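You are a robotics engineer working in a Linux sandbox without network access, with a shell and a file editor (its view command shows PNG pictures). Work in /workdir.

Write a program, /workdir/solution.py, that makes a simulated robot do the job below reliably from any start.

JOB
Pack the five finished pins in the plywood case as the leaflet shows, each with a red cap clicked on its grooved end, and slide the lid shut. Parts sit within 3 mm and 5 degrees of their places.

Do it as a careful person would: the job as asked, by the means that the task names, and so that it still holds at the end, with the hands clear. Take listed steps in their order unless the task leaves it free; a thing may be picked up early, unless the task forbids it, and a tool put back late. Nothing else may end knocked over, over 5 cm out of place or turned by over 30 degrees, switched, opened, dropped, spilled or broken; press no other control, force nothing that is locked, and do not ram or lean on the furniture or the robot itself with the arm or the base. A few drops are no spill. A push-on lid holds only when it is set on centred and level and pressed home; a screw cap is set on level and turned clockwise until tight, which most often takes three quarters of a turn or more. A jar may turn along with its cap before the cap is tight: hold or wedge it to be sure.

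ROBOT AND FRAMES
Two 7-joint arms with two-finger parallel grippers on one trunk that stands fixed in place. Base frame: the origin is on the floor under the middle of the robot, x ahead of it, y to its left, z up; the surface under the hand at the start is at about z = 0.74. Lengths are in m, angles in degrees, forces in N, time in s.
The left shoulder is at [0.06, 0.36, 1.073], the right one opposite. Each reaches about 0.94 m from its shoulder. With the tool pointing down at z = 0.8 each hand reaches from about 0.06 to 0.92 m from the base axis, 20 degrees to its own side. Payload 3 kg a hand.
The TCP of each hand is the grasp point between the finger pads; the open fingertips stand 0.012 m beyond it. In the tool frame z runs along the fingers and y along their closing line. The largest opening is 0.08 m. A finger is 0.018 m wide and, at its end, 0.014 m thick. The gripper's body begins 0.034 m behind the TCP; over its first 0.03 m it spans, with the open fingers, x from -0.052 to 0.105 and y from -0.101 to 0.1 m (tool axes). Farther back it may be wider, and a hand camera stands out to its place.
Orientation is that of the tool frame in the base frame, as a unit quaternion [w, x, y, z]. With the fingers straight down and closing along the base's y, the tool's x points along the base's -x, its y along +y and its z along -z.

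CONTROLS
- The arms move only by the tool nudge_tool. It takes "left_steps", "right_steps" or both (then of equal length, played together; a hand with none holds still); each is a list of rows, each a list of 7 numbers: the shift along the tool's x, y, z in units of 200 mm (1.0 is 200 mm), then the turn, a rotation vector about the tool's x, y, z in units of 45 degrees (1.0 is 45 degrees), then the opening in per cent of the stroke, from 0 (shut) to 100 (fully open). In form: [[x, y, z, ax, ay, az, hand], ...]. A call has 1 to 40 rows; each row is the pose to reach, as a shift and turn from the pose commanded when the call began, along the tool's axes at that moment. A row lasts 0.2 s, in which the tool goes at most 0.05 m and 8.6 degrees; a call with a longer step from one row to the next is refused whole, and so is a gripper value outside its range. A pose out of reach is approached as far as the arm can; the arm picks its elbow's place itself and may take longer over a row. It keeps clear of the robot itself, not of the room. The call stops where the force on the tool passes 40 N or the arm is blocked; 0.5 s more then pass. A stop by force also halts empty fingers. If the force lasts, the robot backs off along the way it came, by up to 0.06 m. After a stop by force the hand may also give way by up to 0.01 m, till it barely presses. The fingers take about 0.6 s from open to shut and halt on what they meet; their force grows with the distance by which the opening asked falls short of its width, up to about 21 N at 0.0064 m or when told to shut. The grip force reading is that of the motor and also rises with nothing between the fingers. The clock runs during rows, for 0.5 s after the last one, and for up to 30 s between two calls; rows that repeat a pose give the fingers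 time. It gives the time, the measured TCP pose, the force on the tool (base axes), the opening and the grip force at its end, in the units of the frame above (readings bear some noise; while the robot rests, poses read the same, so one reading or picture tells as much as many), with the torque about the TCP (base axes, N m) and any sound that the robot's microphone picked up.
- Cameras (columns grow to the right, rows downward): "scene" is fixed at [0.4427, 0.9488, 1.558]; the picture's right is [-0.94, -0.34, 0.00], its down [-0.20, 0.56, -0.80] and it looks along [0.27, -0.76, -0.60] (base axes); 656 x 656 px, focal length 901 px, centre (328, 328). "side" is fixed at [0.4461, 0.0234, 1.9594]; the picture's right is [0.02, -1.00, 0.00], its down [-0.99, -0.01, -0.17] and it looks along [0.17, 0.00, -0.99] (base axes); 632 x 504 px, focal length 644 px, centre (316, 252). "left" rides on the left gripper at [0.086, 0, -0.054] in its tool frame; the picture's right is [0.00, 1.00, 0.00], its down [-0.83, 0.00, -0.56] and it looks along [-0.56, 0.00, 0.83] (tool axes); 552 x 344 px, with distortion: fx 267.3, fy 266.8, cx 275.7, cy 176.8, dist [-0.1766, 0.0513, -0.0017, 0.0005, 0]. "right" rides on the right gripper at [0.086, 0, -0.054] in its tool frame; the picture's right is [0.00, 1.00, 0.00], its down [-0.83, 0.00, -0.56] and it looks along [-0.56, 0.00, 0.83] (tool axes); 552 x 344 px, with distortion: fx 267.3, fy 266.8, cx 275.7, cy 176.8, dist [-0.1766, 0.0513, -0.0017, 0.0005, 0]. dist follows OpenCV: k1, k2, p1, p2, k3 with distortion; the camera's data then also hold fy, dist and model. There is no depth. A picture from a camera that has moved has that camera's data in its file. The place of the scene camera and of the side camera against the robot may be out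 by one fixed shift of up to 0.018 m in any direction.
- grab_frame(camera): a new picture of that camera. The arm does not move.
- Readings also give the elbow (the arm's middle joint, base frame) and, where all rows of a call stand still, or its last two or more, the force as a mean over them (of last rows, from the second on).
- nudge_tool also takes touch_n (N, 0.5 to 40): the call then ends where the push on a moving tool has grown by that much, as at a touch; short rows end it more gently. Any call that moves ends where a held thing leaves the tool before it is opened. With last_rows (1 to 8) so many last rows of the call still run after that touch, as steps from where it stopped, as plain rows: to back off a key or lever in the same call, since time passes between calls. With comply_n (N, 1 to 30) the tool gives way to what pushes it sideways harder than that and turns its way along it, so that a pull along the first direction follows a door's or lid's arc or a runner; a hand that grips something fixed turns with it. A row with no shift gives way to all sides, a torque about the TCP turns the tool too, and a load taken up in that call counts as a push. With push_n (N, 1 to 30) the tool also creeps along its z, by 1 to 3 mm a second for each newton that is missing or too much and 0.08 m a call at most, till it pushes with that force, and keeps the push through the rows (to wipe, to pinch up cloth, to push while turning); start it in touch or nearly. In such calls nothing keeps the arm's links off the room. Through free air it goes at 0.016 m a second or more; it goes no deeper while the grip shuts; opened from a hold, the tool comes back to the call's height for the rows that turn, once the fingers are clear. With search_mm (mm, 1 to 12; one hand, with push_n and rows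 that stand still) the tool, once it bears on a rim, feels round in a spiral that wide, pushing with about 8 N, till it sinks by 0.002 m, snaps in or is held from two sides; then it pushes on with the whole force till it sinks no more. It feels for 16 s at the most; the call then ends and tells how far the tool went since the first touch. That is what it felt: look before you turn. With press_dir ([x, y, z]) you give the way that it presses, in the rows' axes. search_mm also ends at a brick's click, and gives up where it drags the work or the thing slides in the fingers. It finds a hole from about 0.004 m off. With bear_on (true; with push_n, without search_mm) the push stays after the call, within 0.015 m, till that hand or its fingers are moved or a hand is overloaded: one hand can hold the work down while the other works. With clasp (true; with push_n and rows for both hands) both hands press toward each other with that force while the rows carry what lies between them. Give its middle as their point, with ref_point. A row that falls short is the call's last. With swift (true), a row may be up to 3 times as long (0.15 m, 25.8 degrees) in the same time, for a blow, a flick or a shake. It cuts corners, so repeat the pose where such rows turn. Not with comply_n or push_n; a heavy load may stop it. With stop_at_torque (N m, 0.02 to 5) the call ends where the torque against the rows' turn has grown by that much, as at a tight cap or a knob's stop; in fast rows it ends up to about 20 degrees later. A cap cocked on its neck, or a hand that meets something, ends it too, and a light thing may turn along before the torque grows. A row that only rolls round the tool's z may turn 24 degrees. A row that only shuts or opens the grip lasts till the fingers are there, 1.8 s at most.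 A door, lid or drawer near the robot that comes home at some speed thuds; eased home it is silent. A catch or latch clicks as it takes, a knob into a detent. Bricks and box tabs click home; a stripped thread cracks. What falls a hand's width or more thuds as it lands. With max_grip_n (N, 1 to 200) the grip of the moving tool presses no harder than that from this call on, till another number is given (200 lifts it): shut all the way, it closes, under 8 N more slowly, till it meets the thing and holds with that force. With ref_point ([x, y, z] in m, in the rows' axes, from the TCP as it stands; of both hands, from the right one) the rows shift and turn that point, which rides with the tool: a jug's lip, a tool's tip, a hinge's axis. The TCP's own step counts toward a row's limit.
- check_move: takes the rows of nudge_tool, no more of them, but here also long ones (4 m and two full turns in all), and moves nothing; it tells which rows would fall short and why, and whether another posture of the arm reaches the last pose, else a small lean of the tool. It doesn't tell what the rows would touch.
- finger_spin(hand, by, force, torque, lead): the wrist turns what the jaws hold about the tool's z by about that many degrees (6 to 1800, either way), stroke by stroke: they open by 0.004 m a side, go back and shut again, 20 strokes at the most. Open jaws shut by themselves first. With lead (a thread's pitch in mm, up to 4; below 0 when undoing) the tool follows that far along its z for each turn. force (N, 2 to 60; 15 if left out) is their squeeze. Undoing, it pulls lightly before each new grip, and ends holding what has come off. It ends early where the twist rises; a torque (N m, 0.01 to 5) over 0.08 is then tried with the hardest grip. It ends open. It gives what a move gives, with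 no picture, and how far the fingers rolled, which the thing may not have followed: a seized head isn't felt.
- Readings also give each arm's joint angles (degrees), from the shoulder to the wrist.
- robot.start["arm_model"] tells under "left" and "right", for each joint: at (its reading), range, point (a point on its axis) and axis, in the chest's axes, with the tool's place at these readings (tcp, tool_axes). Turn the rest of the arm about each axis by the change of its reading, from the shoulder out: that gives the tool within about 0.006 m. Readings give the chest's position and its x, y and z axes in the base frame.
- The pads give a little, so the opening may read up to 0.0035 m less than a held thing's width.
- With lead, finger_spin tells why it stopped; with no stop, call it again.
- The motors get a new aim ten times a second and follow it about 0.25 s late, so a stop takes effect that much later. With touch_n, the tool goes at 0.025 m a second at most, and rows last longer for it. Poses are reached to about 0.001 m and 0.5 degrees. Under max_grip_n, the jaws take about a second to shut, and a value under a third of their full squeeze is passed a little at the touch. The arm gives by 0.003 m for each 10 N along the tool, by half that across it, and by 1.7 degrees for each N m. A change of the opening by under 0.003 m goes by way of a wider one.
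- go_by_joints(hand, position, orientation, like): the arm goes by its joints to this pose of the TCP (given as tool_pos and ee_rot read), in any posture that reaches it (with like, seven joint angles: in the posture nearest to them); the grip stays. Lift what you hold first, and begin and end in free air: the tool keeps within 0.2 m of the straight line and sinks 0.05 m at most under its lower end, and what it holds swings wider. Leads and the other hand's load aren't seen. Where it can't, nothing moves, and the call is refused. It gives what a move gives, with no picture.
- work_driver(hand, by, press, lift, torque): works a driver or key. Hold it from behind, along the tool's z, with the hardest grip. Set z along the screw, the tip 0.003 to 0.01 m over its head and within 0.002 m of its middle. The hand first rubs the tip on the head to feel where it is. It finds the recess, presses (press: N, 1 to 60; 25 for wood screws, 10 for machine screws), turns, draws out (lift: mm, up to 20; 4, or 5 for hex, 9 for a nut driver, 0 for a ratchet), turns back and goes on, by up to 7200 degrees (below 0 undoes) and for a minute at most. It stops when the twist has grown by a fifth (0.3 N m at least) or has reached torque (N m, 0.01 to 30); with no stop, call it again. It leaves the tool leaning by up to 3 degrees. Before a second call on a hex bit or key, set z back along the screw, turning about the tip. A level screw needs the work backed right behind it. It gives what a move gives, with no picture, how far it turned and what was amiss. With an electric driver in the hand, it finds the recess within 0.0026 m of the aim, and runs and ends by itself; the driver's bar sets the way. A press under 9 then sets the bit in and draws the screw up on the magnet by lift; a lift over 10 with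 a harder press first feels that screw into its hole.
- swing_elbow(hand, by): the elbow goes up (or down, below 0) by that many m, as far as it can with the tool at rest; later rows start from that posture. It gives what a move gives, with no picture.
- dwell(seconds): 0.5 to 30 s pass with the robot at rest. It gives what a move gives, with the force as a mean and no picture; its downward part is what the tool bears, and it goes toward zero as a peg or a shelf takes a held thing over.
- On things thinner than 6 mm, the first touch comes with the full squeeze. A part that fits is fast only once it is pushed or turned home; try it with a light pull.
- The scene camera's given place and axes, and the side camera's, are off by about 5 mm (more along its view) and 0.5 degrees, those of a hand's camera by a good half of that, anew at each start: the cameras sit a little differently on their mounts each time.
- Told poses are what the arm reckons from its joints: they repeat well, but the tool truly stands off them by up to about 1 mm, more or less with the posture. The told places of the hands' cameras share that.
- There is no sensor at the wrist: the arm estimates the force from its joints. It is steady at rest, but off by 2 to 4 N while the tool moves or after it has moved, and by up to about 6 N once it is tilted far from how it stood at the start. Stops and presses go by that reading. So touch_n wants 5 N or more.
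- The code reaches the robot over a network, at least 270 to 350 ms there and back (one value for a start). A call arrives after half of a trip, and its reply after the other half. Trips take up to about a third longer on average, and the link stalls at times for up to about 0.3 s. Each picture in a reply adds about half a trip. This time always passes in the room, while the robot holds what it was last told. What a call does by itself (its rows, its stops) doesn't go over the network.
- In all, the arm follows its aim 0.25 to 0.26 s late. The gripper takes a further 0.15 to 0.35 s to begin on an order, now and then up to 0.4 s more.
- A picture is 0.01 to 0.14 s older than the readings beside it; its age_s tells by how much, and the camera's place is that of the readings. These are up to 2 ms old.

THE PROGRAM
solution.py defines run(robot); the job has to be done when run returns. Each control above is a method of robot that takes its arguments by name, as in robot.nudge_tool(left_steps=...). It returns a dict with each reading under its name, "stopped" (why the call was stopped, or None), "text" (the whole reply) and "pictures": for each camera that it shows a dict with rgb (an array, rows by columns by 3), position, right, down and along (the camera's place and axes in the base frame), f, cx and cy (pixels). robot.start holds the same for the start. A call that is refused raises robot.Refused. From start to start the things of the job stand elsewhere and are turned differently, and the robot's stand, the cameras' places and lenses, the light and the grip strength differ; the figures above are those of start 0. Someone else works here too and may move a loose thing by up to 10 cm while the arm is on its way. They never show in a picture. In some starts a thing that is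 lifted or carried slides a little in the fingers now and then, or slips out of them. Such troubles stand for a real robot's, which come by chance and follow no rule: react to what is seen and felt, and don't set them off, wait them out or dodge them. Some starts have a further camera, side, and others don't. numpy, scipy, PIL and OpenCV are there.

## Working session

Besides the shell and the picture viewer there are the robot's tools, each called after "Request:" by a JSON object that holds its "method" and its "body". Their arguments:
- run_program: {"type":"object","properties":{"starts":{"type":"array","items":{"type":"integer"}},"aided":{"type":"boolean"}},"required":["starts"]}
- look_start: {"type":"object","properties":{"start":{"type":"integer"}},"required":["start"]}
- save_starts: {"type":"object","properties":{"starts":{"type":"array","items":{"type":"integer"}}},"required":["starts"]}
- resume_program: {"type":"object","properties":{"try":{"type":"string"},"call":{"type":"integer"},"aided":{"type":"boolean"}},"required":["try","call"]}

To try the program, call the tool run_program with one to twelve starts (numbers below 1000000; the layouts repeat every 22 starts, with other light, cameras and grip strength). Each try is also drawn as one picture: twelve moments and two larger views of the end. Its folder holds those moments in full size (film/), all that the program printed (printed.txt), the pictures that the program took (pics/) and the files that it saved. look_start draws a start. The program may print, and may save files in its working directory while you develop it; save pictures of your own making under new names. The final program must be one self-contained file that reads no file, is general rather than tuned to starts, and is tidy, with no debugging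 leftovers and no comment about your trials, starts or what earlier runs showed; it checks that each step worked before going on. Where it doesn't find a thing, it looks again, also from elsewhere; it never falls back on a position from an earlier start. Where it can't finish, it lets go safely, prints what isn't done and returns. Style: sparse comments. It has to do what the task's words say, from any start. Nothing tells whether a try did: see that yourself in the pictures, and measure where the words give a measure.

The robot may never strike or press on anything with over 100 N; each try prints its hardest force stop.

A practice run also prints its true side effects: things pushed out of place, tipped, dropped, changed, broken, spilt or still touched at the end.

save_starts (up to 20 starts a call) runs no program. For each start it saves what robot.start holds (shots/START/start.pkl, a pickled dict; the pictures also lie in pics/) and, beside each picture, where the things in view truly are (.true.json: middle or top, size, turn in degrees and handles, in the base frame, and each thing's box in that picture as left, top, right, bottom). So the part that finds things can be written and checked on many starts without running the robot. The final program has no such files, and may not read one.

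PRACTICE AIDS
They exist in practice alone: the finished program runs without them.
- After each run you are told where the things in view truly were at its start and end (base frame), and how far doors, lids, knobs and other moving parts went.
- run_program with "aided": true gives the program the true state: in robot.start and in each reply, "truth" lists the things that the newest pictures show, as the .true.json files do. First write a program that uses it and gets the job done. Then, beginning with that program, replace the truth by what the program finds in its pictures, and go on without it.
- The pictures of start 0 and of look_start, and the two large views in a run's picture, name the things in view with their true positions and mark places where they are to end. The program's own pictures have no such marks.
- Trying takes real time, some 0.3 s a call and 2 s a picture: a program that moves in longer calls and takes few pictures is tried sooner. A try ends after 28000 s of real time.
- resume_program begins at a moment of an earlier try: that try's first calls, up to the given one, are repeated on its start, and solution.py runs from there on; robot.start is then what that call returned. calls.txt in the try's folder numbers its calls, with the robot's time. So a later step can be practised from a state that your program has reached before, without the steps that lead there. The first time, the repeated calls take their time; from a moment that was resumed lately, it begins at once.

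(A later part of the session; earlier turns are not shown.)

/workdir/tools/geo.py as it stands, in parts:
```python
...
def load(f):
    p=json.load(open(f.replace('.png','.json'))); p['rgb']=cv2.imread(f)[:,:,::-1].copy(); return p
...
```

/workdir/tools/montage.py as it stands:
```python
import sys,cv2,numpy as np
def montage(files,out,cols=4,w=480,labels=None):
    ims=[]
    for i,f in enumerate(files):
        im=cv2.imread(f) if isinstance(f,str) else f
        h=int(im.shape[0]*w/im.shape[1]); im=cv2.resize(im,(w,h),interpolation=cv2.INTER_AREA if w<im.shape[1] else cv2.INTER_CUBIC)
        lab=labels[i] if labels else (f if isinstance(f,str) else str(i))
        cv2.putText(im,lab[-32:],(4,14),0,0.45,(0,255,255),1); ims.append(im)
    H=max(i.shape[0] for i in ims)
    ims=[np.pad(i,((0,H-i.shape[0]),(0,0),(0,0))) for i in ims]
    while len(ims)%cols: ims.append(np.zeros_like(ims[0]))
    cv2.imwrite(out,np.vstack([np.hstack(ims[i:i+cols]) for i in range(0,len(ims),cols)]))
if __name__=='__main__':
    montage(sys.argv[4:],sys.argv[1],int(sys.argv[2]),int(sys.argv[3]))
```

View /workdir/view/layouts.png

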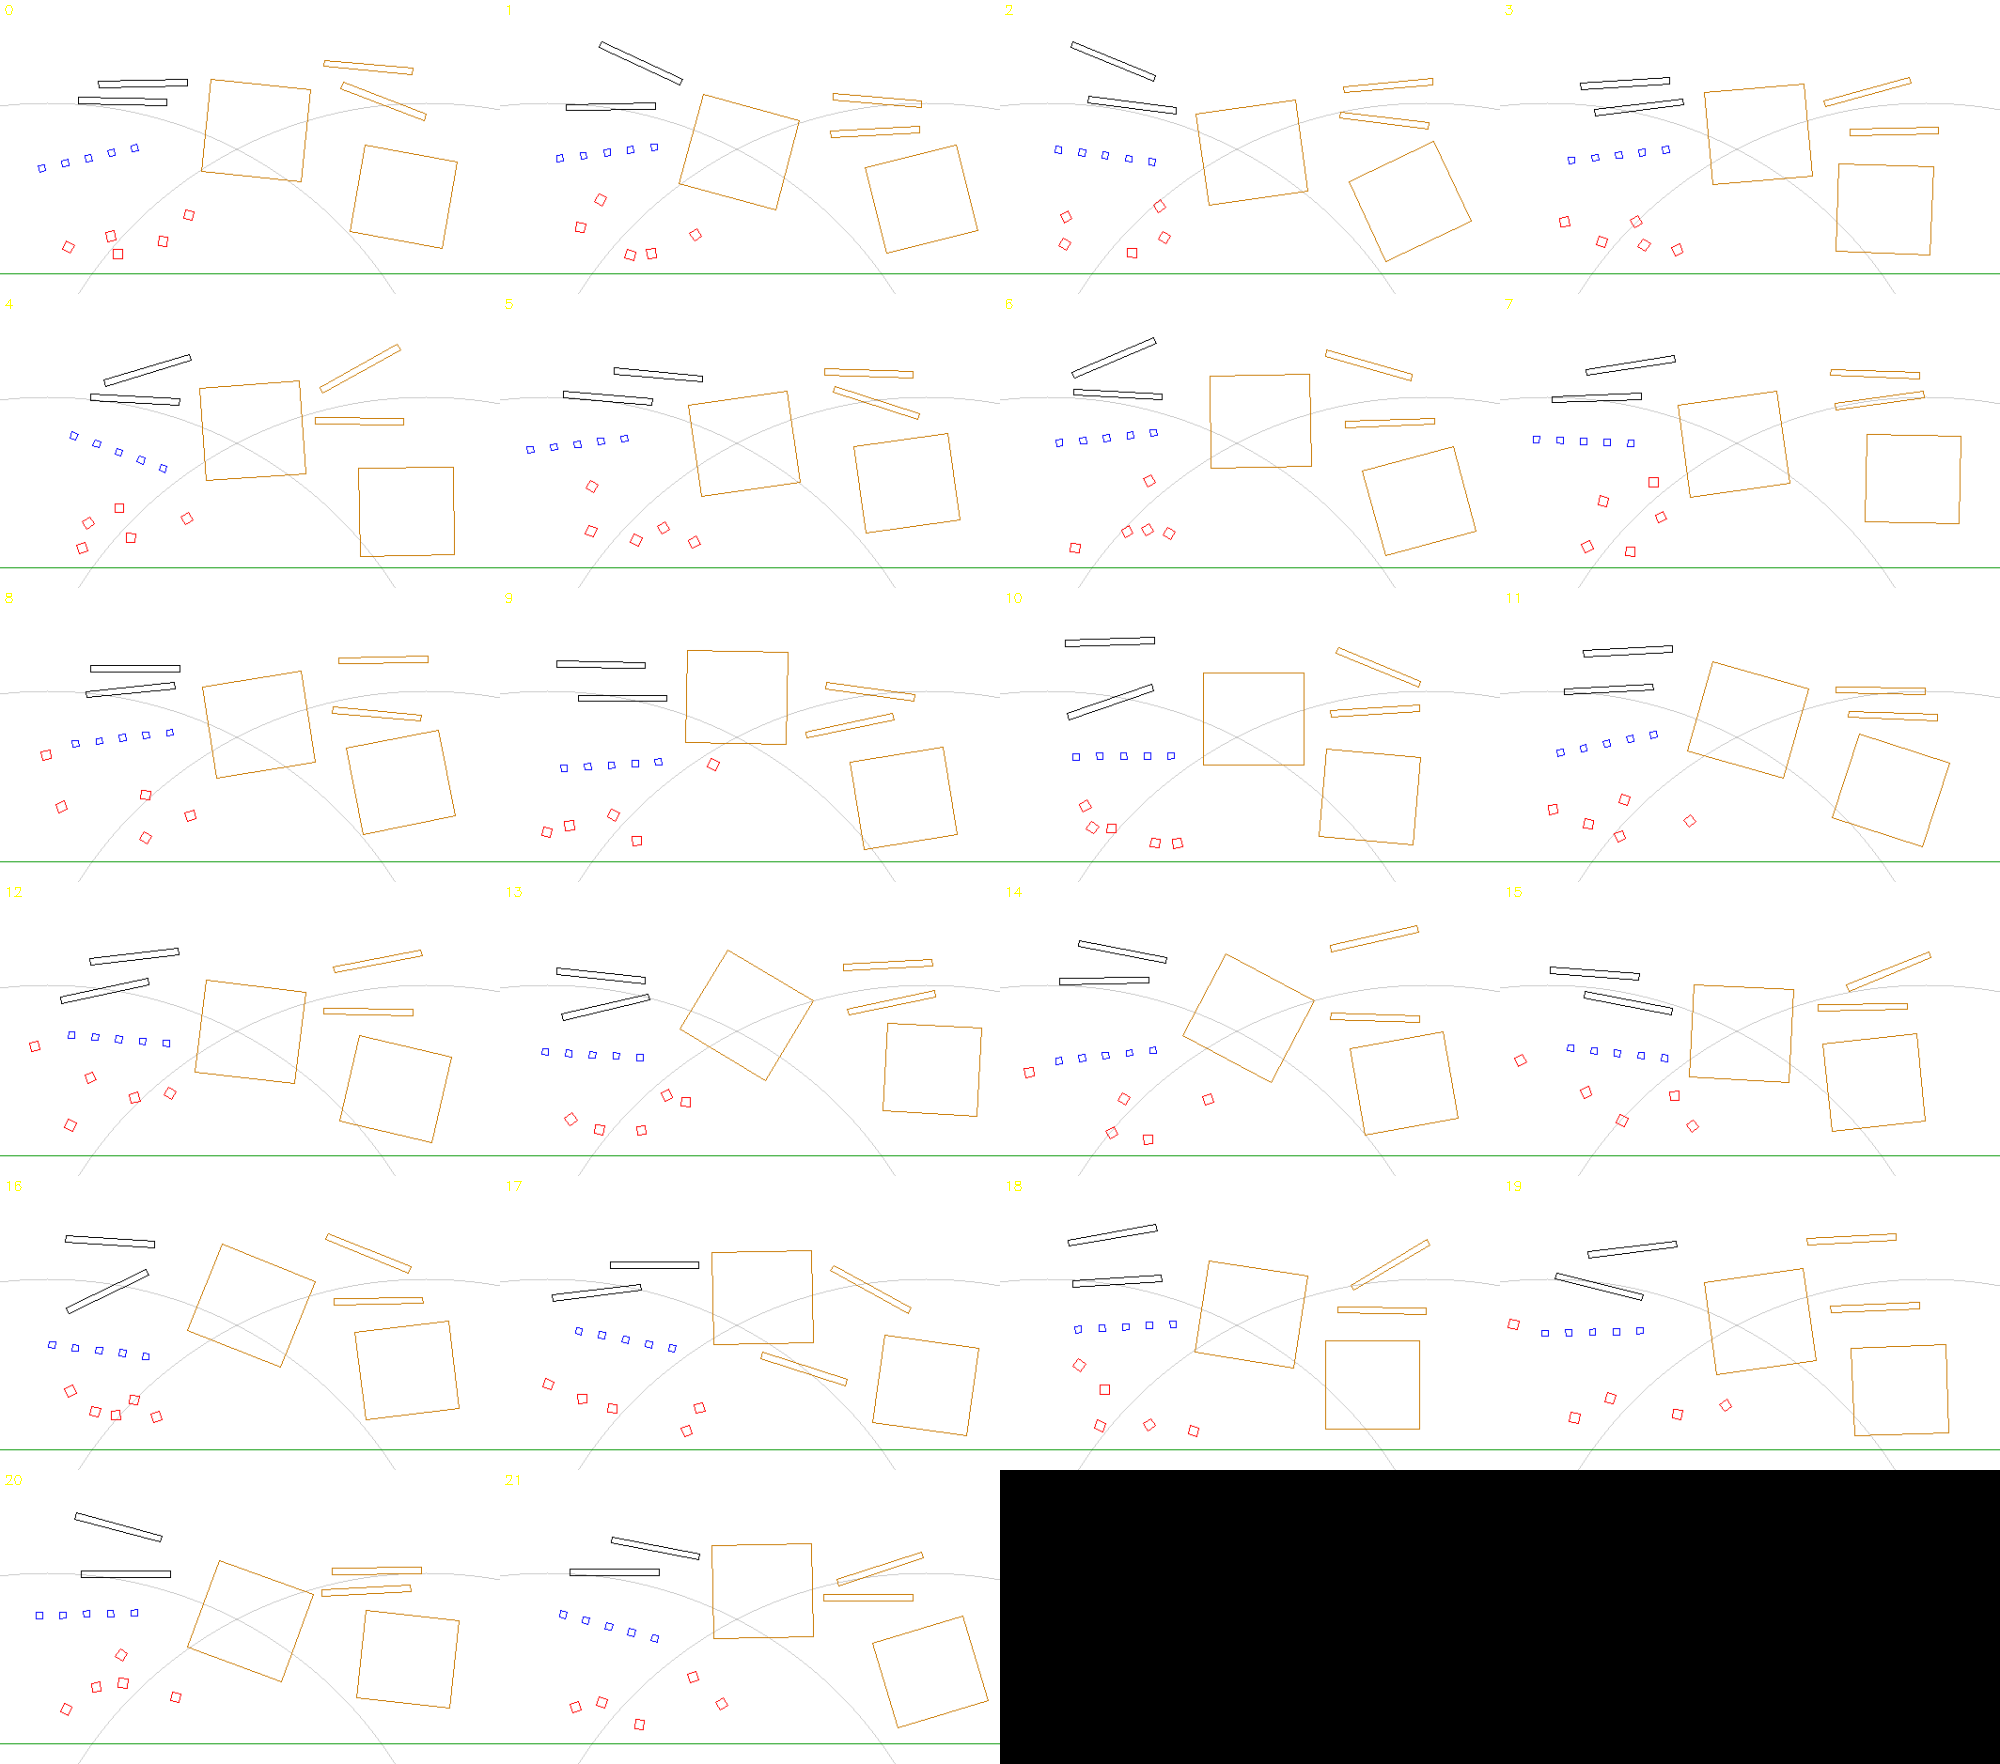

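View /workdir/view/a.png

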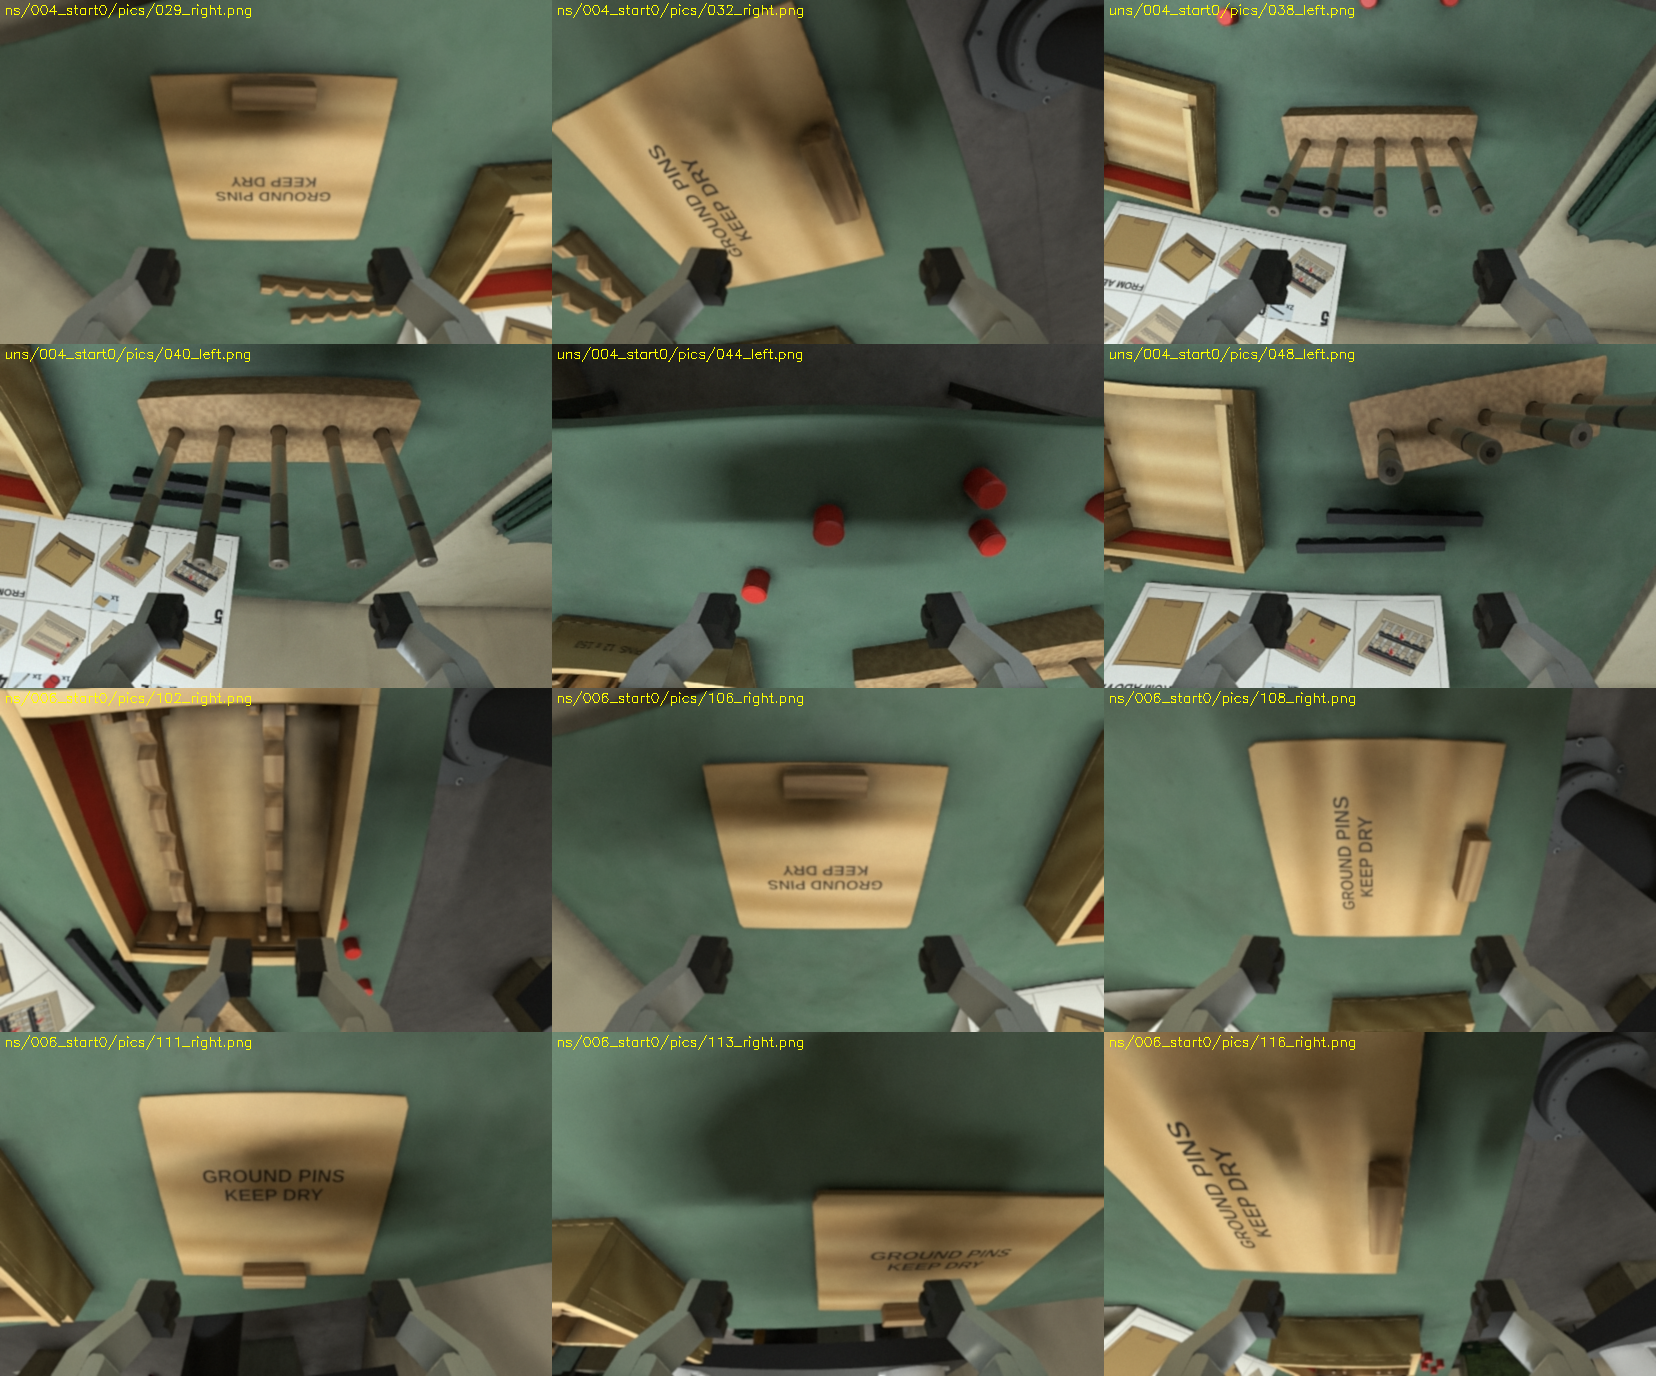

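```bash
cd /workdir && python3 - <<'EOF'
import pickle,sys,numpy as np,cv2
sys.path.insert(0,'tools')
from montage import montage
for r in ('007','009'):
    L=pickle.load(open(f'runs/{r}_start0/log.pkl','rb'))
    print(r,[(i,t,np.round(x['reading'][h+'_tool_pos'],3).tolist(),x['reading'][h+'_width']) for i,(t,h,x) in enumerate(L)][:24])
    montage([x['pictures'][h]['rgb'][:,:,::-1].copy() for t,h,x in L][:16],f'view/l{r}.png',4,460,[f'{i} {t}' for i,(t,h,x) in enumerate(L)])
print(L[0][2]['pictures']['left'].keys())
EOF
```

```text
007 [(0, 'cal', [0.631, -0.003, 0.922], 0.08), (1, 'cal', [0.685, 0.046, 0.923], 0.08), (2, 'cal', [0.74, 0.0, 0.923], 0.08), (3, 'cal', [0.574, 0.056, 0.937], 0.08), (4, 'pins', [0.691, 0.272, 0.985], 0.08), (5, 'pins', [0.711, 0.242, 0.985], 0.08), (6, 'pins', [0.697, 0.306, 0.985], 0.08), (7, 'pin', [0.728, 0.37, 0.961], 0.08), (8, 'cap', [0.566, 0.32, 0.829], 0.08), (9, 'cap', [0.57, 0.32, 0.799], 0.04), (10, 'cap', [0.571, 0.32, 0.758], 0.04), (11, 'held', [0.57, 0.32, 0.95], 0.0165), (12, 'held', [0.721, 0.371, 0.938], 0.0165), (13, 'held', [0.72, 0.37, 0.92], 0.0165), (14, 'on', [0.721, 0.369, 0.901], 0.0165), (15, 'on', [0.721, 0.367, 0.9], 0.0165), (16, 'done', [0.72, 0.37, 0.953], 0.0395)]
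009 [(0, 'side', [0.651, 0.428, 0.83], 0.0395), (1, 'side', [0.716, 0.373, 0.83], 0.0395), (2, 'lift', [0.716, 0.373, 0.88], 0.0115), (3, 'carry', [0.684, 0.124, 0.978], 0.0115), (4, 'over', [0.697, 0.052, 0.821], 0.0115), (5, 'in', [0.697, 0.052, 0.794], 0.0115), (6, 'in', [0.697, 0.051, 0.792], 0.0115), (7, 'out', [0.694, 0.023, 0.846], 0.0165), (8, 'side', [0.661, 0.383, 0.83], 0.04), (9, 'side', [0.726, 0.329, 0.83], 0.04), (10, 'lift', [0.726, 0.329, 0.88], 0.0115), (11, 'carry', [0.681, 0.087, 0.978], 0.0115), (12, 'over', [0.683, -0.06, 0.832], 0.0115), (13, 'in', [0.683, -0.066, 0.81], 0.0115), (14, 'in', [0.684, -0.066, 0.809], 0.0115), (15, 'out', [0.686, -0.043, 0.845], 0.0165), (16, 'side', [0.67, 0.34, 0.83], 0.04), (17, 'side', [0.735, 0.285, 0.83], 0.04), (18, 'lift', [0.735, 0.285, 0.88], 0.0115), (19, 'carry', [0.683, 0.114, 0.976], 0.0115), (20, 'over', [0.694, 0.023, 0.821], 0.0115), (21, 'in', [0.693, 0.023, 0.792], 0.0115), (22, 'in', [0.693, 0.022, 0.791], 0.0115), (23, 'out', [0.694, 0.022, 0.851], 0.0165)]
dict_keys(['position', 'right', 'down', 'along', 'f', 'cx', 'cy', 'fy', 'dist', 'model', 'age_s', 'rgb'])
```

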